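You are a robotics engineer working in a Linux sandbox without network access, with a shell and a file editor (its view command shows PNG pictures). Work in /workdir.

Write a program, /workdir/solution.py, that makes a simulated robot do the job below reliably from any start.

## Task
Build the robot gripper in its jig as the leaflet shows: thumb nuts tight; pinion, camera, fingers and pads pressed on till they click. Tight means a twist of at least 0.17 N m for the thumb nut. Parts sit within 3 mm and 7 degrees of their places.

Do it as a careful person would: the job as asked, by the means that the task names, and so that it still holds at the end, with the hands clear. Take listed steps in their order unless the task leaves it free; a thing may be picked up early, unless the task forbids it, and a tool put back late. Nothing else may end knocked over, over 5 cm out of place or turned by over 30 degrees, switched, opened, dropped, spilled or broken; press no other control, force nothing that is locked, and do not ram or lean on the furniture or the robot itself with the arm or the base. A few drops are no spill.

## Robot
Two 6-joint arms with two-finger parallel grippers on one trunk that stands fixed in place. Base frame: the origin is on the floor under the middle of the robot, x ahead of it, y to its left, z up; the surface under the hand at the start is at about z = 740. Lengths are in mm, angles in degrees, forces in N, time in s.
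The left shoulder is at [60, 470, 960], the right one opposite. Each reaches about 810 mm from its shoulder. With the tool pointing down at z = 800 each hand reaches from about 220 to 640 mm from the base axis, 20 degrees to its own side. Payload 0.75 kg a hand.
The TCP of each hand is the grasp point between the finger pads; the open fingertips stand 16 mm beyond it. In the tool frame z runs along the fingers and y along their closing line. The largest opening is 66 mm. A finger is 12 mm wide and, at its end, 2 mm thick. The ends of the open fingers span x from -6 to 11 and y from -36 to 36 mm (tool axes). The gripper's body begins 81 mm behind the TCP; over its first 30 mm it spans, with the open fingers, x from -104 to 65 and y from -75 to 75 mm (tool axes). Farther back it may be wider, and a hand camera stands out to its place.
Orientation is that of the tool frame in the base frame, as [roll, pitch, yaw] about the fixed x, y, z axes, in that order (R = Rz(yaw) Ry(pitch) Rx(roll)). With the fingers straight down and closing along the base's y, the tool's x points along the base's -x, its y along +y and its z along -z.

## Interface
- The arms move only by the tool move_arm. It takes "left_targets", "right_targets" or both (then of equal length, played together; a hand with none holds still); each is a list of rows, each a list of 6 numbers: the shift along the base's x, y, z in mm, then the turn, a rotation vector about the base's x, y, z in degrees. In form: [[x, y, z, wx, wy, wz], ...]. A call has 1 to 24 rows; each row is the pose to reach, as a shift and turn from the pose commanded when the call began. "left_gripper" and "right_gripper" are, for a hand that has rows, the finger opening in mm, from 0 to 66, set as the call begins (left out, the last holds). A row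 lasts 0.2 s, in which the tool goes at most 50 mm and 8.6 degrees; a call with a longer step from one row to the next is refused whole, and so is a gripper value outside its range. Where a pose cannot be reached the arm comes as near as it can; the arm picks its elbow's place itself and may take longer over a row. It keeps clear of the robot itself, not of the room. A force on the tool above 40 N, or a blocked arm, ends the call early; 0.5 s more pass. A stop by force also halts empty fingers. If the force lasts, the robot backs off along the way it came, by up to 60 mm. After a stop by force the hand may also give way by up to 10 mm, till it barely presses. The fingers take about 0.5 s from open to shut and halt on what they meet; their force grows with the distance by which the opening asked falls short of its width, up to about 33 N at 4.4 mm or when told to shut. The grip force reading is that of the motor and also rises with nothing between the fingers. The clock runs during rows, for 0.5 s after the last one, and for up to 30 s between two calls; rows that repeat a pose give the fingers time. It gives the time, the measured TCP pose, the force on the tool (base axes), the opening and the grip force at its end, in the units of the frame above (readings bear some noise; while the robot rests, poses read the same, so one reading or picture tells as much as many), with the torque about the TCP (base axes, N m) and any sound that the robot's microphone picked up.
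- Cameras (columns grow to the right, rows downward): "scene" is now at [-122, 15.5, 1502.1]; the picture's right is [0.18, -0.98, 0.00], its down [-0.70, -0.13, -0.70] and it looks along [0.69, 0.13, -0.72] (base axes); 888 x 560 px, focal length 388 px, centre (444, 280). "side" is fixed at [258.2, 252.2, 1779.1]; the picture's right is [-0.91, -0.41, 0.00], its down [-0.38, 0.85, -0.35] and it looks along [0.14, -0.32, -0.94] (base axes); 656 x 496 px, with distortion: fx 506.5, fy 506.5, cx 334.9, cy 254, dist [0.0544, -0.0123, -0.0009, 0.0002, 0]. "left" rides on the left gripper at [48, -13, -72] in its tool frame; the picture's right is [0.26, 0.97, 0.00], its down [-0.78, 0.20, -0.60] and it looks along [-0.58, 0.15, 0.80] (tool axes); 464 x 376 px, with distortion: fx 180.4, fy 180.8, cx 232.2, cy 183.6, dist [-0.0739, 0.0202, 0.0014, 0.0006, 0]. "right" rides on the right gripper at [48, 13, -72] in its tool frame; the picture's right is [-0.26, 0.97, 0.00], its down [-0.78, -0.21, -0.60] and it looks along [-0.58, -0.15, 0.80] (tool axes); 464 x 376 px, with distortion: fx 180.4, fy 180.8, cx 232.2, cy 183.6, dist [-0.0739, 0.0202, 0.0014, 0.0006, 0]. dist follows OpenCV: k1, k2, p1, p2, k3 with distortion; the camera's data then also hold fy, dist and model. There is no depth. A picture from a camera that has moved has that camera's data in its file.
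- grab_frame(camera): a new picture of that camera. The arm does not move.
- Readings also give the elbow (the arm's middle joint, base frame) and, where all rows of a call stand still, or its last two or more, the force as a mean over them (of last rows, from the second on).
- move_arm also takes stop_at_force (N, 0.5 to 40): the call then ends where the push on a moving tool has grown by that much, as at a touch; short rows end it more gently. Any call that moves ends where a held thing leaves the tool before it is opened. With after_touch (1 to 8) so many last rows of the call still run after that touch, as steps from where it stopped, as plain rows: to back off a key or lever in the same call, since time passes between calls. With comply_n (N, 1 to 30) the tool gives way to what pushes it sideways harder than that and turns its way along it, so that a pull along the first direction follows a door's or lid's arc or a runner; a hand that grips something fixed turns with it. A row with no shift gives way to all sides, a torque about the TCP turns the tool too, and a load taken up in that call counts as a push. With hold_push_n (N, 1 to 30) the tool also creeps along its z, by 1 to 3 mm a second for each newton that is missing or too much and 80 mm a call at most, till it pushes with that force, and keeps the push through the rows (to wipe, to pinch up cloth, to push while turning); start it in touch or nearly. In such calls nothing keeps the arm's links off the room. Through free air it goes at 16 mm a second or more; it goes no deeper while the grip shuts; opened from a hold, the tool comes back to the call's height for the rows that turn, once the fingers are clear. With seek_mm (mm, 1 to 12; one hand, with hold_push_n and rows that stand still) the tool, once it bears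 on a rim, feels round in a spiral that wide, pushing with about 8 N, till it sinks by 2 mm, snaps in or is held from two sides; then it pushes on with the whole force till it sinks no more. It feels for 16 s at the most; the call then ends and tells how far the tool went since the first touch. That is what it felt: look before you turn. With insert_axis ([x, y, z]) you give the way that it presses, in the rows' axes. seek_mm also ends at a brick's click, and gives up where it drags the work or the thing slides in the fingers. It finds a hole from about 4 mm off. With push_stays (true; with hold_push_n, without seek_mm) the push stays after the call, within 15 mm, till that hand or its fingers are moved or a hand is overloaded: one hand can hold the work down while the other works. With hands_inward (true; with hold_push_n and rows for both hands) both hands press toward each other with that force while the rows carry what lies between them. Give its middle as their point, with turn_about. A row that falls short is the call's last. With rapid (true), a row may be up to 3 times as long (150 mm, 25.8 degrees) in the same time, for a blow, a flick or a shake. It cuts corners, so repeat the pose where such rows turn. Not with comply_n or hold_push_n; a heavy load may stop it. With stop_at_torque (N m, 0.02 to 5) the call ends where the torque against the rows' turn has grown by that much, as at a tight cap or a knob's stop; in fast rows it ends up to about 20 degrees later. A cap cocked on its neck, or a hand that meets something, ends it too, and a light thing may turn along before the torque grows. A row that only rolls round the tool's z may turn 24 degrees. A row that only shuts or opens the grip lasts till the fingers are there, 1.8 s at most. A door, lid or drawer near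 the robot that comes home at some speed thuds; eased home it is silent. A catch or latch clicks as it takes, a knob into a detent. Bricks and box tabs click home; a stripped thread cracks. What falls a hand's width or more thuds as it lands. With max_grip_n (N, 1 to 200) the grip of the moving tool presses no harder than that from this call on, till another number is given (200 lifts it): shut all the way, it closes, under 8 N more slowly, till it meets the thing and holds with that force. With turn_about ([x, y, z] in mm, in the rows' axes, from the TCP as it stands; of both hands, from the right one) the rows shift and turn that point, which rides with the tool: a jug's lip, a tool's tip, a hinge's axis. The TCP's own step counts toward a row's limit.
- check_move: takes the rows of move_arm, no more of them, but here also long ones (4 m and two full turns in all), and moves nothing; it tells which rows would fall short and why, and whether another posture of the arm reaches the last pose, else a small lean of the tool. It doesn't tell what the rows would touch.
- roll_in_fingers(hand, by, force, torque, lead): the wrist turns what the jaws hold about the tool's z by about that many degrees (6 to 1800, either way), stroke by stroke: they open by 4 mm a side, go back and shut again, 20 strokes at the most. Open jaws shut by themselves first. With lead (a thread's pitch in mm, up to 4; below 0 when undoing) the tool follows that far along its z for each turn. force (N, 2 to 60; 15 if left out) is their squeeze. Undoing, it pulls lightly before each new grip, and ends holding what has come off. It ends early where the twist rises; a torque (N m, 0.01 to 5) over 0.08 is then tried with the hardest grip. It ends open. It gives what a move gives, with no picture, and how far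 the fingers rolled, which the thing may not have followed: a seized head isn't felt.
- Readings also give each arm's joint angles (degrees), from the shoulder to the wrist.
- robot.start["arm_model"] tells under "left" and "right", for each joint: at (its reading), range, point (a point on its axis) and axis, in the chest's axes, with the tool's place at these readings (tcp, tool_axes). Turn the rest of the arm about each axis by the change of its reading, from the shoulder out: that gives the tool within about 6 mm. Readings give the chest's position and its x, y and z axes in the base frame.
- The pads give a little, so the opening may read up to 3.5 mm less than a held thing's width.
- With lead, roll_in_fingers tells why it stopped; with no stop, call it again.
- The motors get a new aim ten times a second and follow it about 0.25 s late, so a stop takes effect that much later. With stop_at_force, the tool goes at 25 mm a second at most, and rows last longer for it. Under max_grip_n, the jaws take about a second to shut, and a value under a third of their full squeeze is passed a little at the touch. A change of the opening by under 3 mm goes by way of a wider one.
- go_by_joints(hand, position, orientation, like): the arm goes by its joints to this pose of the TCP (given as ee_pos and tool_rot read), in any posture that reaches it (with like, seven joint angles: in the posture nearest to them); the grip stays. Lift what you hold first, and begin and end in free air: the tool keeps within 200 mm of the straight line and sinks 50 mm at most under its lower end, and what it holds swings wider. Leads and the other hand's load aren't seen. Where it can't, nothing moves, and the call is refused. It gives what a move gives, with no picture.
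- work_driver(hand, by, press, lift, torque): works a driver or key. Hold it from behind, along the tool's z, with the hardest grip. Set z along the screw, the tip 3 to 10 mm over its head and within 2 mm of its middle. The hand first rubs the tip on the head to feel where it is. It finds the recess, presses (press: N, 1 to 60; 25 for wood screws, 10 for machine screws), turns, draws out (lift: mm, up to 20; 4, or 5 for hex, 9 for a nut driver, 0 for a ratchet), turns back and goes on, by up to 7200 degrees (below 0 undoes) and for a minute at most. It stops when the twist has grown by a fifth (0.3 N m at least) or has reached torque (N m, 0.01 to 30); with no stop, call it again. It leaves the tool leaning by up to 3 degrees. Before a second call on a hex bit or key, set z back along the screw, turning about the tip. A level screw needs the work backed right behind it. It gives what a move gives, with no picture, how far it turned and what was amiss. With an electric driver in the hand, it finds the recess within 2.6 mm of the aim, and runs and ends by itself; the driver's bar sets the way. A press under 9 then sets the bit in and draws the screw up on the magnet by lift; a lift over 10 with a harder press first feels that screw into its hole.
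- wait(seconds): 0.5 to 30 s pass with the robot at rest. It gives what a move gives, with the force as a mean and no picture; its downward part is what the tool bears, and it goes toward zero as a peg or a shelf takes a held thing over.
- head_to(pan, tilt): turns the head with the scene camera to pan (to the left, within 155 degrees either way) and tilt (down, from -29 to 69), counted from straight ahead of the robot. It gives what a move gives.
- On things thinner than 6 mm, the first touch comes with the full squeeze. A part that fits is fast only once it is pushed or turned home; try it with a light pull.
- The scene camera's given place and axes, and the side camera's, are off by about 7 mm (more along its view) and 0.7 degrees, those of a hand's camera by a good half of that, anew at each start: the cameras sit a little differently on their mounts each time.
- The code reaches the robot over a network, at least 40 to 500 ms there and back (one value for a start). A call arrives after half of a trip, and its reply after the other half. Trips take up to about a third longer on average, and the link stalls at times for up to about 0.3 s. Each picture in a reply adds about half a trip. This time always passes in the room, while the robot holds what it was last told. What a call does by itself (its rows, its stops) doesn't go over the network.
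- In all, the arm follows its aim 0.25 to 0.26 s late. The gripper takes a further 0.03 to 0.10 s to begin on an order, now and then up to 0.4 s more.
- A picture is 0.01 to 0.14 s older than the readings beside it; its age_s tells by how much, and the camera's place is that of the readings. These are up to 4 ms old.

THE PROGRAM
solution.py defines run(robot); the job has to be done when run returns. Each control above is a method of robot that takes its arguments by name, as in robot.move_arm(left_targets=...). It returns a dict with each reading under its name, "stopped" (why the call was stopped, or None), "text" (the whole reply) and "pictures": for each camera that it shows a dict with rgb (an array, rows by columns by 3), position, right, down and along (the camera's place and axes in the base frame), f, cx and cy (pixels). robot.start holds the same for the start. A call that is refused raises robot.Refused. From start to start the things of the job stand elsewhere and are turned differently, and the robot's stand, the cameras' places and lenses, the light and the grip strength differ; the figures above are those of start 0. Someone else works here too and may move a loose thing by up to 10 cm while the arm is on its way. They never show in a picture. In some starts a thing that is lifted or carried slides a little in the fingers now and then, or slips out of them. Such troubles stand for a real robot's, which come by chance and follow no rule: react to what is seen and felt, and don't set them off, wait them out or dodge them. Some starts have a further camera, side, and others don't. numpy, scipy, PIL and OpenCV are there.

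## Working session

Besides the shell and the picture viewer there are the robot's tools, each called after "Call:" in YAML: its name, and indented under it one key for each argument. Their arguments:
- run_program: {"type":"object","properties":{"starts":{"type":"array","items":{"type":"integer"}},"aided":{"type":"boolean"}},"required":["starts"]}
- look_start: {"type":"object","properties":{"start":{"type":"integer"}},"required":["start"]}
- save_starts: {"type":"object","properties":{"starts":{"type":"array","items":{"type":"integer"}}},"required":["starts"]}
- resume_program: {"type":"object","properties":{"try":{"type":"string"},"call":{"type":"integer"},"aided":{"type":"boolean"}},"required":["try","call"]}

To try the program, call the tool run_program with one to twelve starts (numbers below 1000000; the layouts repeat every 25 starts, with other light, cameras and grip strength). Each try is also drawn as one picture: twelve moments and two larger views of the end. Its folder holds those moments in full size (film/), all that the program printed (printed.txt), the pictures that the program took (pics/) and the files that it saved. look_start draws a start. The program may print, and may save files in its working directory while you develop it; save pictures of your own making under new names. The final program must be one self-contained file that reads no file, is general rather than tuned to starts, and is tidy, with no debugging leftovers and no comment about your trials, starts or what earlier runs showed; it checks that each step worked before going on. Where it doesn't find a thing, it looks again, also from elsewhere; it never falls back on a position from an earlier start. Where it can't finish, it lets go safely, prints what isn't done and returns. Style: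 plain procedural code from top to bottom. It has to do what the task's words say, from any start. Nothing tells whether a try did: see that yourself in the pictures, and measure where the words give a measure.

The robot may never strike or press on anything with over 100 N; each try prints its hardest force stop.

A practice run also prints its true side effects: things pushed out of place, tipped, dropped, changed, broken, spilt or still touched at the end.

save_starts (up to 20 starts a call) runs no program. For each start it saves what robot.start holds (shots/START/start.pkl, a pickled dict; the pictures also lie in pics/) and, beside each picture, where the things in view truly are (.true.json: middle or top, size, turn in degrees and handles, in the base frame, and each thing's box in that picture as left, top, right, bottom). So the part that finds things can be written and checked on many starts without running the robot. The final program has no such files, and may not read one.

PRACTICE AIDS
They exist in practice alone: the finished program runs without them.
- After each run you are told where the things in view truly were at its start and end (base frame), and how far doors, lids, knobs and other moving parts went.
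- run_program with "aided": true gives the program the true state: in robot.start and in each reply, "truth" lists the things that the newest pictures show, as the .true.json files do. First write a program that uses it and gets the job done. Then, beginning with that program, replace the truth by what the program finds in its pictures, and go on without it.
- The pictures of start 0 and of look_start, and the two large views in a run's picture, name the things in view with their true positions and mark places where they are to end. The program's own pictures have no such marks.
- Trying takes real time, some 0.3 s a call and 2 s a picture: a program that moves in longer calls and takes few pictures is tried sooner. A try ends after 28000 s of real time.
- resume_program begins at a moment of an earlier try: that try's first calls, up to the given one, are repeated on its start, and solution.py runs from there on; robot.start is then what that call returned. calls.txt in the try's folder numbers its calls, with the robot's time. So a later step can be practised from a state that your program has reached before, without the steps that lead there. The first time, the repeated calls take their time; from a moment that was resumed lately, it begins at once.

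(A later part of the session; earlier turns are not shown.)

```bash
cd /workdir; cat dev/src/h_plan.py dev/src/j_main.py
```

```text
# ---------------------------------------------------------------- room for the hands

def obstacles(arm, *spared):
    """All that this arm's hand must keep clear of, but the table."""
    spared = (arm.tool, arm.palm, arm.held, *spared)
    return [body for body in solid_bodies() if body not in spared] + [world.leaflet, world.trunk]


def things_around(part):
    return [body for body in (world.jig, world.housing, *world.parts) if body.known and body is not part] + [world.leaflet]


def bottom_of(shape, T):
    return (shape.corners @ T[2, :3]).min() + T[2, 3]


def top_of(shape, T):
    return (shape.corners @ T[2, :3]).max() + T[2, 3]


def hand_room(arm, T, opening, bodies, cap):
    """The gap around a hand at a pose; its palm counts as a little larger than it is."""
    palm = min(clearance(arm.palm.shape, T, bodies, cap + 5), bottom_of(arm.palm.shape, T) - TABLE) - 5
    return min(palm, clearance(fingers_shape(round(opening)), T, bodies, cap))


def way_is_clear(arm, start, end, opening, margin=14.0):
    bodies = obstacles(arm)
    for q in np.linspace(start, end, int((abs(end - start) / [2.5, 2.5, 3, 7, 7, 14]).max()) + 2):
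        T = pose_at(arm, q)
        loads = [(fingers_shape(round(max(width, 0))), T) for width in (arm.opening, opening)] + [(arm.palm.shape, T)]
        loads += [(arm.held.shape, T @ arm.held.local)] if arm.held else []
        if any(min(bottom_of(*load) - TABLE, clearance(*load, bodies, margin)) < margin for load in loads):
            return False
    return True


def travel(arm, T, opening=None, rest=2):
    """Takes the tool to a pose: up, over by the lowest way that is clear, and down."""
    ends = arm.tool.T, T
    for level in np.arange(min(end[2, 3] for end in ends), TABLE + 340, 25):
        start, end = (joints_near(arm, raised(pose, max(level - pose[2, 3], 0)), q).clip(JOINT_LOW - [0, 0, 5, 0, 0, 0], JOINT_HIGH)
                      for pose, q in zip(ends, (arm.q, joints_for(arm, T))))
        if way_is_clear(arm, start, end, arm.opening if opening is None else opening):
            if level > ends[0][2, 3] + 3:
                go(arm, [start], rest=0, pace=0.6)
            return go(arm, [end] + [joints_for(arm, T)] * int(level > T[2, 3]), opening, rest, 0.8)
    raise Trouble(f"the {arm.hand} arm has no clear way")


def park(arm):
    if np.linalg.norm(offset(arm.tool.T, parking(arm))[:3]) > 40:
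        travel(arm, parking(arm), rest=0)


def strain(arm, poses):
    """How ill each of many tool poses suits an arm; infinite for those out of its reach."""
    q = joints_for(arm, poses)
    beyond = [(q[..., 1] - 57) / 6, (50 - q[..., 2]) / 14, (30 - q[..., 4]) / 12, (q[..., 4] - 105) / 12,
              (abs(q[..., 3]) - 145) / 20, (abs(q[..., 5]) - 145) / 20, np.arccos(np.clip(-poses[..., 2, 2], -1, 1)) / DEG / 40]
    heel = poses @ np.array([(-106, y, z, 1) for y in (-22, 22) for z in (-95, -117)] + [(-23, y, -90, 1) for y in (-70, 70)]).T
    on_trunk = ((heel[..., 0, :] < 200) & (heel[..., 2, :] < 855)).any(-1)
    return np.where(within_limits(q) & ~on_trunk, np.square(np.maximum(beyond, 0)).sum(0), np.inf)


def frames(positions, rotations):
    poses = np.tile(np.eye(4), (len(positions), 1, 1))
    poses[:, :3, :3], poses[:, :3, 3] = rotations, positions
    return poses


def viewpoint(arm, points, spared, other_eye=None, shunned=(), elevation=35):
    """A tool pose from which the hand's camera sees some points well, and from another side than other_eye."""
    middle, bodies = points.mean(0), obstacles(arm) + list(shunned)
    heading, lean, roll, away = np.array(list(itertools.product(
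        range(0, 360, 15), (0, 15, 30, 42, 54, 66), (0, 45, -45, 90, -90, 180), (50, 70, 100, 140)))).T
    R = leaning(heading, lean, roll)
    poses = frames(middle - R[:, :, 0] * 12 - R[:, :, 2] * away[:, None], R)
    cameras = poses @ arm.camera.local
    eyes = cameras[:, :3, 3]
    seen = (points - eyes[:, None]) @ cameras[:, :3, :3]
    sight = unit(eyes - middle)
    cost = 0.1 * strain(arm, poses) + away / 50 + ((np.arcsin(sight[:, 2]) / DEG - elevation) / 20) ** 2
    cost += abs(joints_for(arm, poses) - arm.q).max(1) / 250
    cost += 8 * (abs(seen[..., :2]) > seen[..., 2:] * [1.15, 0.9]).any(2).mean(1)
    if other_eye is not None:
        cost += 3 * (sight @ unit(other_eye - middle)) ** 2
    for outermost in ((3, -34, 16, 1), (3, 34, 16, 1), (0, -70, -81, 1), (0, 70, -81, 1)):
        spots = (poses @ outermost)[:, :3]
        cost[spots[:, 2] < TABLE + 28] = np.inf
        for body in bodies:
            near = np.isfinite(cost) & (np.linalg.norm(spots - apply(body.T, body.shape.middle), axis=1) < body.shape.radius + 24)
            cost[near] += np.where(gaps(body.shape, apply(inverse(body.T), spots[near])).min(1) < 24, np.inf, 0)
    screens, order = [body for body in bodies if body not in spared], np.argsort(cost)[:min(np.isfinite(cost).sum(), 200)]
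    for k in order:
        fingers = Record(shape=fingers_shape(66), T=poses[k], halo=0.6)
        cost[k] += 4 * (1 - unhidden(Record(T=cameras[k]), points, screens + [fingers]).mean())
    for k in order[np.argsort(cost[order])]:
        if all(hand_room(arm, raised(poses[k], up), 66, bodies, 16) >= 16 for up in (-4, 30, 70)):
            return poses[k]
    return None


# ---------------------------------------------------------------- choosing grips
#
# A hand can only reach the jig with its fingers leaning. Where no one grip suits both the place
# of a part and its seat, the part is set down on the table and gripped anew, by either hand.

# Where the fingertips take a part: how far ahead, how high, the heading along which the jaws lie,
# the part's width there, and a drawback.
SITES = {"battery": [(0, 27, 90, 18, 0), (0, 27, 0, 32, 0), (0, 33.5, 90, 18, 9)],
         "controller": [(0, 27, 90, 14, 0), (0, 27, 0, 38, 0), (0, 33.5, 90, 14, 9)],
         "servo": [(0, 27, 0, 20, 0), (0, 27, 90, 40, 0), (0, 33.5, 90, 40, 9)], "deck": [(0, 2.5, 0, 58, 0), (-30, 2.5, 0, 58, 2)],
         "cover": [(0, 1.2, 0, 58, 0), (-30, 1.2, 0, 58, 3)] + [(2, 6.6, heading, 6, 3) for heading in (40, 65, 90, 115, 140)],
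         "pinion": [(0, 3, 0, 17, 0)], "roller": [(2, 4.5, 0, 12, 0)], "spacer": [(0, 4, 0, 16, 0)],
         "camera": [(0, 4, 0, 24, 0)], "nut": [(0, 13, 0, 24, 0)], "rack": [(0, 18, 0, 10, 0), (0, 18, 90, 10, 0)],
         "finger": [(0, 6, 0, 22, 0), (0, 6, 90, 22, 0), (-1, 22, 0, 21, 0)], "pad": [(0, 10, 0, 24, 0), (0, 10, 90, 16, 0)]}


@functools.cache
def grips_of(kind, upright):
    """Tool poses in a part's own frame, the width that each spans, and their drawbacks."""
    most, grips = 56 if upright else 176, []
    for (x, z, heading, width, drawback), lean, roll in itertools.product(
            SITES[kind.split()[-1]], range(0 if kind in SYMMETRY else -most, most + 1, 4 if upright else 8), (0, 180)):
        R = leaning(heading, lean, roll)
        deeper = np.interp(abs(lean), [56, 80, 100, 124], [0, 2.5, 2.5, 0])
        grips.append((frame(about(2, heading) @ [x, 0, z + 4.9 * abs(R[2, 0])] - R @ (TIP - deeper * UP), R), width, drawback))
    return [np.array(column) for column in zip(*grips)]


def stances(kind, T):
    """The poses that are the same as T for this part."""
    period = SYMMETRY.get(kind, 360)
    if period == 0 and abs(T[2, 2]) < 0.9:
        T, period = T @ standing(0, 0, 0, np.arctan2(T[2, 1], T[2, 0]) / DEG), 180
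    return [T @ standing(0, 0, 0, yaw) for yaw in range(0, 360, period or 10)]


def free_spots(part):
    """Places on the table with room around them."""
    taken = np.vstack([apply(body.T, body.shape.probes[::3])[:, :2] for body in [world.jig, *world.parts]
                       if body.known and body is not part])
    spots = np.mgrid[300:580:20, -400:401:20].reshape(2, -1).T
    room = np.array([np.linalg.norm(taken - spot, axis=1).min() for spot in spots])
    chosen = []
    for k in np.argsort(abs(spots[:, 0] - 420) / 20 - room.clip(0, 75)):
        if room[k] > 35 and all(np.linalg.norm(spots[k] - spot) > 70 for spot in chosen):
            chosen.append(spots[k])
    return chosen


def opening_at(arm, part, T, width):
    """The widest useful opening with which the hand can come down on a part, and the room that is left then."""
    for spare in (12, 8, 5):
        room = min(hand_room(arm, raised(T, up), min(width + spare, 66), things_around(part), 8) for up in (0, 15, 35))
        if room > 3:
            break
    return min(width + spare, 66), room - (12 - spare) / 4


def shortfall(arm, part, T, width):
    """How far above a part's seat the hand has to let go of it, and the room that it has there."""
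    bodies = things_around(part)
    for short in [THREAD] if part.seat.fixing == "screw" else np.arange(0, part.seat.drop + 0.1, 1.5):
        room = min(hand_room(arm, raised(T, short + up), min(width + 4, 66), bodies, 2) for up in (0, 10, 25))
        if room > 1:
            break
    return short, room


def crowding(arm, part, pose, T, width, group):
    """What it costs that things are in the way of a grip at a part's place (group 0), its seat (1) or on the table."""
    if group == 1:
        short, room = shortfall(arm, part, T, width)
        return 0.2 * short + 4 * max(1 - room, 0) ** 2 + 20 * (width < 8) if room > -1.5 else np.inf
    if group > 1 and clearance(part.shape, pose, things_around(part), 12) < 12:
        return np.inf
    room = opening_at(arm, part, T, width)[1]
    return (8 - room) ** 2 / 12 if room > -1 and bottom_of(fingers_shape(width), T) > TABLE + 0.3 else np.inf


def cheapest_route(cost, groups):
    """The hops (arm, pose taken at, grip, pose left at) that lead from group 0 to group 1."""
    firsts = np.flatnonzero(np.diff(groups, prepend=-1))
    left = np.where(groups == 1, 0, np.inf).astype(np.float32)
    for _ in range(5):
        leaving = cost + left[:, None]
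        taking = cost + leaving.min(1, keepdims=True) + 3
        before, left = left, np.minimum(left, np.minimum.reduceat(taking.min((0, 2)), firsts)[groups])
        if left[0] == before[0] < np.inf:
            break
    route, group = [], 0
    while group != 1 and left[0] < np.inf:
        members = np.flatnonzero(groups == group)
        arm, member, hold = np.unravel_index(taking[:, members].argmin(), taking[:, members].shape)
        route.append((arm, members[member], hold, leaving[arm, :, hold].argmin()))
        group = groups[route[-1][3]]
    return route


def plan_hop(part, whim):
    """The first hop of the best way to bring a part to its seat; some whim leads to other ways than before."""
    upright = tilt_of(part.T) < 20
    holds, widths, drawbacks = grips_of(part.kind, upright)
    drawbacks = drawbacks + whim * RANDOM.random(len(holds))
    places = [part.T, seat_pose(part)]
    for spot, rest in itertools.product(free_spots(part)[:24 if upright else 10], rests_of(part.kind)[:1 if upright else None]):
        period = max(SYMMETRY.get(part.kind, 360), 1) if abs(rest[2, 2]) > 0.99 else 360
        places += [standing(*spot, TABLE, yaw) @ rest for yaw in range(0, period, 15 if upright else 30)]
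    groups, poses = map(np.array, zip(*[(k, T) for k, place in enumerate(places) for T in stances(part.kind, place)]))
    cost = np.full((2, len(poses), len(holds)), np.inf, np.float32)
    for k, (group, pose) in enumerate(zip(groups, poses)):
        tools = pose @ holds
        level = (abs(tools[:, 2, 1]) < (0.1 if group else 0.35)) & (tools[:, 2, 2] < (-0.54 if group == 1 else -0.65))
        for side, arm in enumerate(world.arms):
            cost[side, k, level] = strain(arm, tools[level]) + drawbacks[level] + np.linalg.norm(pose[:3, 3] - part.T[:3, 3]) / 400
            if group == 1:
                cost[side, k, level] += 1.5 * strain(arm, raised(pose, part.seat.mouth + 15) @ holds[level])
            if group == 1 and part.seat.fixing == "screw":
                turned = pose @ standing(0, 0, 0, -60) @ holds[level]
                wraps = abs(joints_for(arm, turned) - joints_for(arm, tools[level])).max(1, initial=0) > 170
                cost[side, k, level] += np.where(wraps, np.inf, strain(arm, turned))
    checked = set()
    while route := cheapest_route(cost, groups):
        entries = {(side, k, hold) for side, start, hold, end in route for k in (start, end)} - checked
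        if not entries:
            side, start, hold, end = route[0]
            spin = inverse(poses[end]) @ places[groups[end]]
            return Record(arm=world.arms[side], start=poses[start] @ spin, hold=inverse(spin) @ holds[hold], width=widths[hold],
                          goal=places[groups[end]], last=groups[end] == 1)
        for side, k, hold in entries:
            cost[side, k, hold] += crowding(world.arms[side], part, poses[k], poses[k] @ holds[hold], widths[hold], groups[k])
        checked |= entries
    raise Trouble(f"no grip brings the {part.kind} to its place")


# ---------------------------------------------------------------- the leaflet's steps
#
# Each part in its order: the part that guides it; its x, y, z and turn on that one; how high above
# this seat it meets its guide; how far it may slide down by itself; and how it is made fast.

STEPS = [("battery", "housing", (-50, 0, 4.5, 0), 31.5, 12, None),
         ("controller", "housing", (34, 0, 4.5, 0), 31.5, 12, None),
         ("servo", "housing", (-10, 0, 4.5, 0), 31.5, 12, None),
         ("deck", "housing", (0, 0, 36.6, 0), 43, 3, None),
         ("pinion", "servo", (10, 0, 44.4, 0), 10.5, 0, "click"),
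         ("blue rack", "deck", (-37.9, 0, 11.5, 180), 4.8, 0, None),
         ("orange rack", "deck", (37.9, 0, 11.5, 0), 4.8, 0, None),
         ("spacer", "housing", (-72, 0, 48.2, 0), 31.4, 6, None),
         ("spacer", "housing", (72, 0, 48.2, 0), 31.4, 6, None),
         ("roller", "deck", (0, 23.95, 11.5, 0), 10.5, 6, None),
         ("roller", "deck", (0, -23.6, 11.5, 0), 10.5, 6, None),
         ("cover", "housing", (0, 0, 61.2, 0), 18.4, 0, None),
         ("palm camera", "cover", (0, 0, 7, 0), 7.9, 0, "click"),
         ("thumb nut", "housing", (-72, 0, 68.5, 0), 11.1, 0, "screw"),
         ("thumb nut", "housing", (72, 0, 68.5, 0), 11.1, 0, "screw"),
         ("blue finger", "blue rack", (0, 0, 21, 0), 11.5, 0, "click"),
         ("orange finger", "orange rack", (0, 0, 21, 0), 11.5, 0, "click"),
         ("blue pad", "blue finger", (-4.7, 0, 40, 0), 19.2, 0, "click"),
         ("orange pad", "orange finger", (-4.7, 0, 40, 0), 19.2, 0, "click")]
THREAD = 6.2


def seat_pose(part):
    return part.seat.base.T @ part.seat.local


def over_seat(part, height):
    return seat_pose(part) @ frame(height * UP)


def height_of(part):
    return (inverse(seat_pose(part)) @ part.T)[2, 3]


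def lift_of(part):
    """How far the highest side of a part is above its seat."""
    return (apply(inverse(seat_pose(part)) @ part.T, part.shape.corners) - part.shape.corners)[:, 2].max()


def rack_under(part):
    """The rack on which a part rides, if any."""
    while part is not world.housing and not part.kind.endswith("rack"):
        part = part.seat.base
    return None if part is world.housing else part


def place_of(part):
    return part.T if part is world.housing else place_of(part.seat.base) @ part.seat.local


def rack_error(part):
    """How far a part that rides on a rack has to go along the housing to be in its place."""
    return (place_of(part) - part.T)[:3, 3] @ world.housing.T[:3, 0] if rack_under(part) else 0.0


# ---------------------------------------------------------------- getting ready

def find_jig():
    """Finds the jig, the one large wooden thing on the table, with the head camera."""
    for pan in (0, -20, 20, 0):
        view = snap_scene()
        red, green, blue = view.soft.transpose(2, 0, 1) + 1
        rows, columns = np.nonzero((red > 1.45 * blue) & (green > 1.2 * blue) & (red < 1.5 * green) & (red > 70))
        if len(rows):
            spots = on_level(view, np.c_[columns, rows], TABLE + 7)[:, :2]
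            counts, xs, ys = np.histogram2d(*spots.T, bins=[np.arange(300, 720, 10), np.arange(-400, 400, 10)])
            ix, iy = np.unravel_index(cv2.blur(np.minimum(counts, 4), (23, 11)).argmax(), counts.shape)
            before = save_state()
            suppose(world.jig, None, standing(xs[ix] + 5, ys[iy] + 5, TABLE, -90), [15, 15, 0.3, 0.02, 0.02, 6])
            if mean_fit([view], world.jig) + mean_fit([view], world.housing) > 1.3:
                world.leaflet.T = frame(world.jig.T[:3, 3])
                return
            load_state(before)
        take_reply(world.robot.head_to(pan=pan, tilt=50))
    raise Trouble("the jig is nowhere to be seen")


def snap_scene():
    view = make_view(world.robot.grab_frame(camera="scene")["pictures"]["scene"])
    view.camera = world.eye
    world.head.local = view.T
    refresh()
    view.T = world.eye.T
    return view


def wake_up(robot):
    world.robot, world.reply, world.heard = robot, robot.start, ""
    world.bodies, world.arms, world.cov = [], [], np.zeros((0, 0))
    for hand in SHOULDERS:
        add_arm(hand)
    world.head = add_body("head", None, np.eye(4), np.zeros(6))
    world.eye = add_body("camera", world.head, np.eye(4), [6, 6, 10, 0.6, 0.6, 0.6])
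    world.table = add_body("table", None, np.eye(4), np.zeros(6))
    world.jig = add_body("jig", None, frame(PIVOT), np.zeros(6))
    world.housing = add_body("housing", world.jig, frame((0, 0, 7)), [0.2, 0.2, 0.05, 0.02, 0.02, 0.1])
    world.jig.built = world.housing.built = True
    easel = np.vstack([rect(175, 500, -330, 330, 0), rect(325, 500, -330, 330, 280)])
    world.leaflet = Record(shape=make_shape([("paper", easel, 0.0)], spacing=100), T=frame(PIVOT), halo=0.0)
    world.trunk = Record(shape=make_shape([box("robot", -200, 182, -560, 560, 740, 837)], spacing=100), T=np.eye(4), halo=0.0)
    world.parts = []
    for kind, base, place, mouth, drop, fixing in STEPS:
        part = add_body(kind, world.table, frame(PIVOT), np.zeros(6))
        base = next(body for body in world.bodies if body.kind == base)
        part.seat = Record(base=base, local=standing(*place), mouth=mouth, drop=drop, fixing=fixing)
        part.known = part.touched = part.at_seat = part.seated = False
        world.parts.append(part)


def calibrate(arm):
    """Learns the arm's errors by looking at the jig from many sides."""
    centre = world.jig.T[:3, 3]
    heading = heading_to(arm, centre)
    for swing, lean, roll, back, height in ((0, 25, 0, 70, 150), (-45, 45, 0, 50, 140), (0, 40, 90, 20, 150),
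                                            (30, 45, 170, 10, 150), (45, 45, 0, 50, 140), (0, 15, 0, 130, 130)):
        T = frame(centre + about(2, heading + swing / 2) @ [-back, 0, height], leaning(heading + swing, lean, roll))
        if within_limits(joints_for(arm, T)):
            go(arm, [joints_for(arm, T)], 66, rest=3)
            view = snap(arm)
            observe(view, world.housing)
            observe(view, world.jig)
    arm.camera.tint = table_tint(view)
    park(arm)


def get_ready():
    for arm in world.arms:
        look(arm, arm.tool)
        go(arm, [joints_for(arm, parking(arm))], 30, 3)
        look(arm, arm.tool)
    find_jig()
    for arm in world.arms:
        calibrate(arm)
    survey(world.parts)


# ---------------------------------------------------------------- the job

PATIENCE = 9000


def free_hands():
    """Sets down what a hand holds, unless that is in its seat, and takes both hands up and away."""
    for attempt, arm in enumerate(3 * sorted(world.arms, key=lambda arm: arm.held is not None)):
        with contextlib.suppress(Trouble, world.robot.Refused):
            part = arm.held
            if part and (part.seated or part.at_seat and part.seat.fixing == "click" and clicked()):
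                let_go(arm, 7)
            elif part:
                put_down(arm, resting_place(arm) if attempt < 4 else arm.taken_at)
            park(arm)


def bring(part, whim):
    """Takes a part to its seat, with new grips on the way where they are needed."""
    for _ in range(7):
        hop = plan_hop(part, whim)
        log(' hop', hop.arm.hand, hop.width, 'lean', round(np.arccos(-hop.hold[2, 2]) / DEG), hop.last, joints_for(hop.arm, hop.start @ hop.hold).round(), joints_for(hop.arm, hop.goal @ hop.hold).round())
        pick(part, hop)
        if hop.last:
            return fit(hop.arm, part)
        put_down(hop.arm, hop.goal)
    raise Trouble(f"the {part.kind} does not come to lie well")


def build_in(part):
    """Does one part's step; after a mishap it looks again and goes on from what it finds."""
    for mishaps in itertools.count():
        part.built = part.located = False
        try:
            if part.at_seat:
                inspect(part)
            if not part.located:
                locate(part)
            if not part.seated or part.seat.fixing == "click" and not clicked():
                part.seated = False
                bring(part, 0.8 * mishaps)
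            if part.seat.fixing == "screw":
                tighten(part)
            centre_rack(part)
            part.built = True
            return
        except (Trouble, world.robot.Refused) as trouble:
            log('TROUBLE', trouble)
            free_hands()
            if mishaps > 6 or world.reply["time_s"] > PATIENCE:
                raise


def run(robot):
    wake_up(robot)
    try:
        get_ready()
        # The pads come up twice: a last look at them shows whether the racks have kept their places.
        for part in world.parts + world.parts[-2:]:
            log.step(part)
            build_in(part)
        print("The gripper is built.")
    except (Trouble, robot.Refused) as trouble:
        print(f"Stopped: {trouble}. Not done:", ", ".join(part.kind for part in world.parts if not part.built))
    free_hands()
```

```bash
cd /workdir; cat dev/src/i_work.py
```

```text
# ---------------------------------------------------------------- looking for parts

def look(arm, *bodies):
    view = snap(arm)
    return [track([view], body) for body in bodies]


def mean_fit(views, body):
    return np.mean([fit for fit in [observe(view, body) for view in views] if fit is not None] or 0)


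def unsettle(part, scale):
    """Allows for a sudden shift of a part in the fingers, on the table or with its rack; tells whether it can make one."""
    if any(part is arm.held for arm in world.arms):
        loosen(part, scale * np.array([3, 0.3, 3, 1.5, 5, 1.5]), part.parent.T @ frame(TIP))
    elif part.parent is world.table:
        loosen(part, scale * np.array([3, 3, 0, 0, 0, 3]), frame(part.T[:3, 3]))
    elif part in world.parts and rack_under(part):
        loosen(rack_under(part), [2.5 * scale, 0, 0, 0, 0, 0])
    else:
        return False
    return True


def track(views, body):
    """Observes a body in some pictures and gives its mean fit; where that is poor, it tries whether the body has shifted."""
    before = save_state()
    fit, best = mean_fit(views, body), save_state()
    for scale, enough in ((1.0, 0.85), (2.5, 0.7)):
        if fit < enough:
            load_state(before)
            if unsettle(body, scale) and (shifted := mean_fit(views, body)) > max(fit + 0.1, 0.45 + 0.05 * scale):
                log('  SLID', body.kind, scale, round(fit, 2), round(shifted, 2))
                fit, best = shifted, save_state()
            load_state(best)
    return fit


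def survey(parts, fallen=False, whim=0.0):
    """Looks over the table with both hands."""
    views = []
    for arm in world.arms:
        park(other_arm(arm))
        for ahead, aside in ((-245, 90), (-245, 240), (-245, 390), (-115, 400), (-115, 270), (-115, 140),
                             (10, 150), (10, 280), (10, 410)):
            spot = world.jig.T[:3, 3] + [ahead, aside * arm.side, 120] + whim * RANDOM.uniform([-40, -40, 10], 50)
            poses = [frame(spot, leaning(0, lean)) for lean in (-10, 0, 10, 20, 30, 40)]
            for T in [T for T in poses if within_limits(joints_for(arm, T)) and hand_room(arm, T, 66, obstacles(arm), 20) >= 20][:1]:
                travel(arm, T, 66)
                view = snap(arm)
                observe(view, world.jig)
                views.append(keep_view(view))
    identify(views, parts, fallen)


def some_points(part, T):
    return apply(T, part.shape.probes[::len(part.shape.probes) // 24 + 1])


def close_views(part):
    """Pictures of a part's place from two sides, by a hand that can see it."""
    views = []
    for arm in sorted(world.arms, key=lambda arm: -arm.side * part.T[1, 3]):
        park(other_arm(arm))
        for elevation in (60, 42):
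            T = viewpoint(arm, some_points(part, part.T), [part], views[-1].T[:3, 3] if views else None, elevation=elevation)
            if T is not None:
                travel(arm, T, 66)
                views.append(keep_view(snap(arm)))
        if views:
            break
    return views


def locate(part):
    """Looks for a part where it was last known to be, and then all over the table."""
    for attempt in range(3):
        fallen = part.touched or attempt == 2
        if not part.known:
            log('  SURVEY')
            survey([other for other in world.parts if not other.known], fallen, 1.0)
        if part.known:
            identify(close_views(part), [part], fallen)
        if part.known:
            log('PART', part.kind, round(part.score, 2), part.T[:3, 3], round(yaw_of(part.T)), round(tilt_of(part.T)), said(part.kind))
            part.at_seat = False
            return
    raise Trouble(f"the {part.kind} is nowhere to be seen")


# ---------------------------------------------------------------- taking and setting down

def lower(arm, wanted):
    """Brings the fingertips down to a pose, by steps that grow smaller."""
    trim = np.zeros(6)
    for attempt in range(20):
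        step, slack = offset(arm.tool.T @ frame(TIP), wanted @ frame(TIP)), 1 + attempt / 25
        if np.linalg.norm(step[:2]) > 1.7 * slack + max(-step[2], 0) / 4 or np.linalg.norm(step[3:]) > 1.3 * slack or step[2] > 2.5:
            glide(arm, [nudged(raised(wanted, height), trim) for height in (15, 8)])
            trim += offset(arm.tool.T, raised(wanted, 8)) / 3
        elif step[2] < -1.2 * slack:
            sink(arm, step[:3] * [1, 1, 0.5] - 0.7 * UP)
        else:
            log('  lowered', attempt, step)
            return
    raise Trouble(f"the {arm.hand} hand did not get to its place")


def take(part, hop):
    """Grips a part where it is."""
    arm = hop.arm
    opening = opening_at(arm, part, part.T @ hop.hold, hop.width)[0]
    above = top_of(part.shape, part.T) - bottom_of(fingers_shape(opening), part.T @ hop.hold)
    travel(arm, raised(part.T @ hop.hold, above + 25), opening)
    fits = look(arm, part)
    for height in [above + 8] + [8] * int(above > 14):
        glide(arm, [raised(part.T @ hop.hold, height)])
        fits += look(arm, part)
        if max(fits[-2:]) < 0.45 or fits[-1] < 0.3:
            raise Trouble(f"the {part.kind} is not where it was")
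    part.touched = True
    lower(arm, part.T @ hop.hold)
    grip(arm, 0)
    if abs(arm.opening - hop.width + 1.2) > 2.8:
        log('  opening', arm.opening, hop.width)
        grip(arm, opening)
        raise Trouble(f"the {part.kind} was not gripped")
    arm.held, arm.width, arm.taken_at = part, hop.width, part.T
    hang(part, arm.tool, np.array([0.6, 0.6, 0.3, 1, 1, 1]) * spin_mask(part))
    part.local[1, 3] -= (part.local @ hop.hold)[1, 3]


def pick(part, hop):
    lies_still(part, hop.start)
    park(other_arm(hop.arm))
    take(part, hop)
    glide(hop.arm, [raised(hop.arm.tool.T, 20)])
    if look(hop.arm, part)[0] < 0.4:
        raise Trouble(f"the {part.kind} does not sit well in the hand")
    log('  in hand', offset(part.T, hop.arm.tool.T @ inverse(hop.hold)), hop.arm.opening)


def let_go(arm, spare):
    part, width = arm.held, arm.opening + 1
    relax(arm)
    hang(part, world.table, np.array([0.7, 0.7, 0.7, 1.5, 1.5, 1.5]) * spin_mask(part))
    arm.held = None
    grip(arm, width + spare)
    glide(arm, [raised(arm.tool.T, top_of(part.shape, part.T) - bottom_of(arm.tool.shape, arm.tool.T) + 15)])


def put_down(arm, goal):
    part = arm.held
    travel(arm, raised(goal, 25) @ inverse(part.local))
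    look(arm, part)
    glide(arm, [raised(goal, 6) @ inverse(part.local)])
    sink(arm, min(goal[2, 3] - part.T[2, 3] - 3, -1.2) * UP)
    let_go(arm, opening_at(arm, part, arm.tool.T, arm.width)[0] - arm.width)
    lies_still(part, part.T)
    part.at_seat = False
    if look(arm, part)[0] < 0.45:
        raise Trouble(f"the {part.kind} did not stay where it was put")
    log('  left at', offset(part.T, goal))


def resting_place(arm):
    """Where on the table a hand can set down what it holds."""
    part = arm.held
    poses = np.array([standing(*spot, TABLE, yaw) @ rests_of(part.kind)[0] for spot in free_spots(part) for yaw in range(0, 360, 15)])
    tools = poses @ inverse(part.local)
    cost = strain(arm, tools) + np.linalg.norm(poses[:, :3, 3] - part.T[:3, 3], axis=1) / 200
    for k in np.argsort(cost)[:40]:
        if cost[k] + crowding(arm, part, poses[k], tools[k], arm.width, 2) < 8:
            return poses[k]
    return arm.taken_at


# ---------------------------------------------------------------- looking at the work

def post_watcher(arm, part):
    """Sends the other hand to where its camera sees the part and its seat from a second side."""
    watcher, poses = other_arm(arm), [over_seat(part, height) for height in (0, part.seat.mouth, part.seat.mouth + 35)]
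    shunned = [Record(shape=body.shape, T=T @ inverse(part.local), halo=0.6) for T in poses for body in (arm.tool, arm.palm)]
    low = part.shape.probes[part.shape.probes[:, 2] < 13]
    T = viewpoint(watcher, apply(raised(poses[1], 4), low[::len(low) // 20 + 1]), [part, arm.tool, arm.palm],
                  apply(poses[1] @ inverse(part.local), arm.camera.local[:3, 3]), shunned)
    if T is not None:
        travel(watcher, T, 66)
    return [watcher, arm] if T is not None else [arm]


def watch(eyes, part):
    """Pictures of a part and of what it goes on, which has some play."""
    views, base = [snap(arm) for arm in eyes][::-1], part.seat.base
    plates = [plate for plate in world.parts if plate.built and plate.kind in ("deck", "cover")]
    loosen(world.housing, [0.15, 0.15, 0, 0, 0, 0.07])
    mean_fit(views, world.housing)
    if rack_under(base):
        loosen(rack_under(base), [1.2, 0.2, 0, 0.4, 0.15, 0])
    for body in dict.fromkeys(plates[-1:] + [base] * (base is not world.housing)):
        loosen(body, [0.25, 0.25, 0.05, 0.05, 0.05, 0.15])
        track(views, body)
    return views


def check_seat(part, views):
    """Notes whether the pictures show a part at its seat, and whether it is down in it or stuck above."""
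    hang(part, part.seat.base, np.zeros(6))
    before, tried, play = save_state(), [], [2 * (part is rack_under(part)), 0, 0, 0, 0, 0]
    for height in np.arange(0, max(part.seat.mouth, 11) + 2, 4):
        suppose(part, part.seat.base, over_seat(part, height), spin_mask(part) * [0.8, 0.8, 1.6, 2.5, 2.5, 1.5] + play)
        tried.append(Record(fit=mean_fit(views, part), height=height_of(part), lift=lift_of(part), T=part.T))
        load_state(before)
    free = max(tried, key=lambda guess: guess.fit * (guess.height > -2.5))
    rest = np.clip(free.height, 0, THREAD) if part.seat.fixing == "screw" else 0
    suppose(part, part.seat.base, over_seat(part, rest), spin_mask(part) * [0.6, 0.6, 0.5, 0.4, 0.4, 1.2] + play)
    fit = track(views, part)
    log('SEATED', part.kind, round(fit, 2), offset(np.eye(4), inverse(seat_pose(part)) @ part.T), 'free', round(free.fit, 2), offset(np.eye(4), inverse(seat_pose(part)) @ free.T), round(rack_error(part), 1), said(part.kind))
    part.located = max(fit, free.fit) > (0.52 if part.seated else 0.62)
    part.seated = part.located and (fit > free.fit - 0.05 or free.lift < rest + 3.6)
    if not part.seated:
        load_state(before)
        lies_still(part, free.T if part.located else part.T)


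def inspect(part):
    """Looks at a part's seat with both hands."""
    eyes, part.known = [], True
    for arm in RANDOM.permutation(world.arms):
        T = viewpoint(arm, some_points(part, over_seat(part, 6)), [part], eyes[0].camera.T[:3, 3] if eyes else None,
                      [Record(shape=part.shape, T=over_seat(part, part.seat.mouth), halo=-50.0)], RANDOM.uniform(30, 45))
        if T is not None:
            travel(arm, T, 66)
            eyes.append(arm)
    check_seat(part, watch(eyes, part))


# ---------------------------------------------------------------- fitting a part

def radial(arm, step):
    return np.r_[about(2, -arm.q[0]) @ step[:3], step[3:]]


def hover(arm, part, eyes, rim, aside):
    """Steps down to just over a rim and gives the step that is left."""
    loosen(part, [0.3, 0.1, 0.3, 0.3, 1.2, 0.3], arm.tool.T @ frame(TIP))
    way = height_of(part) - rim + 1
    for stair in range(7):
        step = offset(part.T, nudged(over_seat(part, rim), aside))
        if stair and (step[2] > -3 or way < 0):
            break
        down = max(-step[2] / 2, 1.2)
        sink(arm, np.r_[step[:2], -down])
        way -= down
        if stair == 0:
            track(watch(eyes, part), part)
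    log('  over', stair, radial(arm, -step + aside), round(rim, 1), 'doubt', doubt(part, part.seat.base)[:3])
    return step


def land(arm, part, rim, step):
    """Sets a part down and tells whether it passed the rim. Pressed on a rim, it slides away from the shoulder."""
    for down in (max(-step[2], 0), 1.25):
        sink(arm, np.r_[step[:2], -down], 5)
        step = offset(part.T, over_seat(part, rim))
        log('  land', radial(arm, -step))
        if step[2] > 2.5 or step[:3] @ about(2, arm.q[0])[:, 0] < -0.9:
            break
    return step[2] > 2.5


def bear_down(arm, point, depth, force):
    """Lowers the tool by some depth and then presses with a force."""
    way = np.clip((joints_near(arm, raised(arm.tool.T, -3), arm.q) - arm.q) / 0.04, -1, 1)
    aim = aim_for(arm, joints_near(arm, raised(arm.tool.T, -depth), arm.q), way)
    drive(arm, [aim, aim + push_offset(arm, point, force)][int(depth == 0):], rest=2, pace=0.12)


def clicked():
    return "snap" in world.heard or "click" in world.heard


def press_home(arm, part, eyes, short):
    """Pushes a part down its guide to a height, or until it clicks; tells whether it got there."""
    snaps = part.seat.fixing == "click"
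    sink(arm, min(short - height_of(part) - 1.5, -1.2) * UP)
    for force in (0.5, 2) + (4, 6.5, 9, 12) * snaps:
        log('  before', force, radial(arm, -offset(part.T, seat_pose(part))), short, world.reply[arm.hand + '_force'])
        if clicked() if snaps else height_of(part) < short + 1.2:
            break
        bear_down(arm, part.T[:3, 3], max(height_of(part) - short, 0) * (force < 3), force)
    felt = height_of(part)
    relax(arm)
    sprung = height_of(part) - felt
    loosen(part, [0.7, 0.4, 0.7, 1, 1.5, 1], arm.tool.T @ frame(TIP))
    track(watch(eyes, part), part)
    log('  held', round(felt - short, 1), round(sprung, 1), round(lift_of(part) - short, 1), radial(arm, -offset(part.T, seat_pose(part))))
    return clicked() if snaps else lift_of(part) - max(sprung - 0.7, 0) < short + 3


def engage(arm, part, eyes):
    """Brings a part into its seat. Where it comes to rest on a rim, it is lifted and aimed a little differently."""
    rim, trim = part.seat.mouth, np.zeros(6)
    misses = 0
    for attempt in range(20):
        short, room = shortfall(arm, part, seat_pose(part) @ inverse(part.local), arm.width)
        if misses > 7 or room < -4 or not within_limits(joints_for(arm, over_seat(part, rim + 11) @ inverse(part.local))):
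            break
        shy = [-0.5 * (part is not rack_under(part)), 0] + min(misses, 3) * RANDOM.uniform([-0.35, -0.3], [0.2, 0.3])
        aside = np.r_[about(2, arm.q[0])[:, :2] @ shy, 0, 0, 0]
        glide(arm, [nudged(over_seat(part, rim + height), aside + trim) @ inverse(part.local) for height in (19, 11)])
        trim += offset(part.T, nudged(over_seat(part, rim + 11), aside)) / (attempt + 3)
        step = hover(arm, part, eyes, rim, aside)
        slack = 1 + (attempt - misses) / 20
        if (step[2] < -3.5 or np.linalg.norm(step[:2]) + abs(step[5]) * DEG * part.shape.radius > 1.4 * slack
                or np.linalg.norm(step[3:]) > max(1.5, 40 / part.shape.radius) * slack):
            continue
        if land(arm, part, rim, step):
            if press_home(arm, part, eyes, short):
                return
            rim = np.clip(lift_of(part), 4, part.seat.mouth) if part.kind == "deck" else rim
        misses += 1
    raise Trouble(f"the {part.kind} did not find its place")


def slide_home(arm, part):
    for _ in range(10):
        error = rack_error(part)
        if abs(error) < 0.8:
            break
        log('  slide', round(error, 2))
        shift = np.copysign(np.clip(abs(error), 1.2, 2.5), error) * world.housing.T[:3, 0]
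        drive(arm, [aim_at(arm, nudged(chain(arm.hand, arm.aim)[0], np.r_[shift, 0, 0, 0]), arm.aim)], rest=1)


def leave_seated(arm, part, eyes):
    slide_home(arm, part)
    let_go(arm, 7)
    check_seat(part, watch(eyes, part))
    if not part.seated:
        raise Trouble(f"the {part.kind} is not in its seat")


def fit(arm, part):
    travel(arm, over_seat(part, max(part.seat.mouth, 11) + 28) @ inverse(part.local))
    world.heard, part.at_seat = "", True
    eyes = post_watcher(arm, part)
    track(watch(eyes, part), part)
    engage(arm, part, eyes)
    part.seated = True
    leave_seated(arm, part, eyes)


def centre_rack(part):
    """Takes hold of a seated part again and slides it, for as long as its rack is off its place."""
    for attempt in range(5):
        if abs(rack_error(part)) < 1.5 + 0.2 * attempt:
            return
        hop = plan_hop(part, attempt)
        hop.hold = inverse(part.T) @ hop.start @ hop.hold
        park(other_arm(hop.arm))
        take(part, hop)
        eyes = post_watcher(hop.arm, part)
        track(watch(eyes, part), part)
        leave_seated(hop.arm, part, eyes)
    raise Trouble(f"the {part.kind} is off its place along the housing")


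# ---------------------------------------------------------------- screwing

def widest_stroke(part):
    """The arm that can turn a nut farthest in one go, and its tool poses about the nut, in clockwise order."""
    strokes, axis = [], frame(seat_pose(part)[:3, 3])
    for lean, arm in itertools.product(range(20, 50, 5), world.arms):
        poses, heading = [], heading_to(arm, axis[:3, 3])
        for swing in np.arange(75, -76, -7.5):
            R = leaning(heading + swing, lean)
            T = frame(17 * UP - R @ [2, 0, 7], R)
            q = joints_for(arm, raised(axis, THREAD) @ T)
            easy = within_limits(q) and q[1] < 63 and q[2] > 38 and q[4] > 20
            poses = poses + [T] if easy and hand_room(arm, axis @ T, 38, things_around(part), 3) >= 3 else []
            strokes.append((len(poses) - lean / 9, arm, poses))
    arm, poses = max(strokes, key=lambda stroke: stroke[0])[1:]
    if len(poses) < 4:
        raise Trouble("there is no room to turn the thumb nut")
    return arm, poses


def twist(arm, stations):
    """Takes the hand through a stroke; gives the twist at its end in N m, by how far the wrist lags."""
    go(arm, stations)
    lag = stations[-1] - arm.q
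    log('  twist', len(stations), 'op', arm.opening, world.reply[arm.hand + "_grasp_force"], 'lag', round((lag[5] + lag[3] * np.cos(arm.q[4] * DEG)) * STIFFNESS[5] / -arm.tool.T[2, 2], 3), 'read', round(arm.tool.T[:3, 2] @ world.reply[arm.hand + "_ft_torque"] / arm.tool.T[2, 2], 3))
    return (lag[5] + lag[3] * np.cos(arm.q[4] * DEG)) * STIFFNESS[5] / -arm.tool.T[2, 2]


def nut_height(arm, part):
    """How far a nut still is above its seat."""
    views = watch([arm], part)
    suppose(part, part.seat.base, over_seat(part, np.clip(height_of(part), 0, THREAD)), [0.2, 0.2, 1.5, 1, 1, 0])
    seen = mean_fit(views, part)
    log('  nut', round(seen, 2), offset(seat_pose(part), part.T)[:5], said('nut'))
    if seen < 0.5:
        raise Trouble("the thumb nut is not on its stud")
    return height_of(part)


def tighten(part):
    """Runs a nut down stroke by stroke. The jaws squeeze so hard that they slip on it only well past the twist asked for."""
    arm, stroke = widest_stroke(part)
    park(other_arm(arm))
    travel(arm, raised(frame(part.T[:3, 3]) @ stroke[0], 30), 38)
    height = nut_height(arm, part)
    lower(arm, frame(part.T[:3, 3]) @ stroke[0])
    idle = [twist(arm, [joints_for(arm, frame(part.T[:3, 3]) @ T) for T in stroke[1:]])]
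    borne = []
    for count in range(650 // len(stroke)):
        axis = frame(over_seat(part, np.clip(height, 0, THREAD))[:3, 3])
        go(arm, [joints_for(arm, axis @ T) for T in stroke[-2::-1]], rest=1)
        if count % 2 == 0:
            height = nut_height(arm, part)
        grip(arm, 0, 28 if len(borne) < 3 else 200)
        if abs(arm.opening - 23) > 2.5:
            grip(arm, 38)
            raise Trouble("the thumb nut was not gripped")
        turned = twist(arm, [joints_for(arm, raised(axis, -2.5 if height > 5 else -0.7) @ T) for T in stroke[1:]])
        drive(arm, [aim_for(arm, arm.q, 0)], 38, rest=2, max_grip_n=200)
        if turned - np.median(idle) < (0.12 if height < 3.2 else 0.2):
            idle, borne = idle + [turned], []
        else:
            borne.append(turned - np.median(idle))
        if len(borne) > 5 or len(borne) > 1 and min(borne[-2:]) > 0.2:
            break
    glide(arm, [raised(arm.tool.T, 30)])
    if nut_height(arm, part) > 2.7 or np.mean(borne[-3:] or 0) < 0.17:
        raise Trouble("the thumb nut did not get tight")
```

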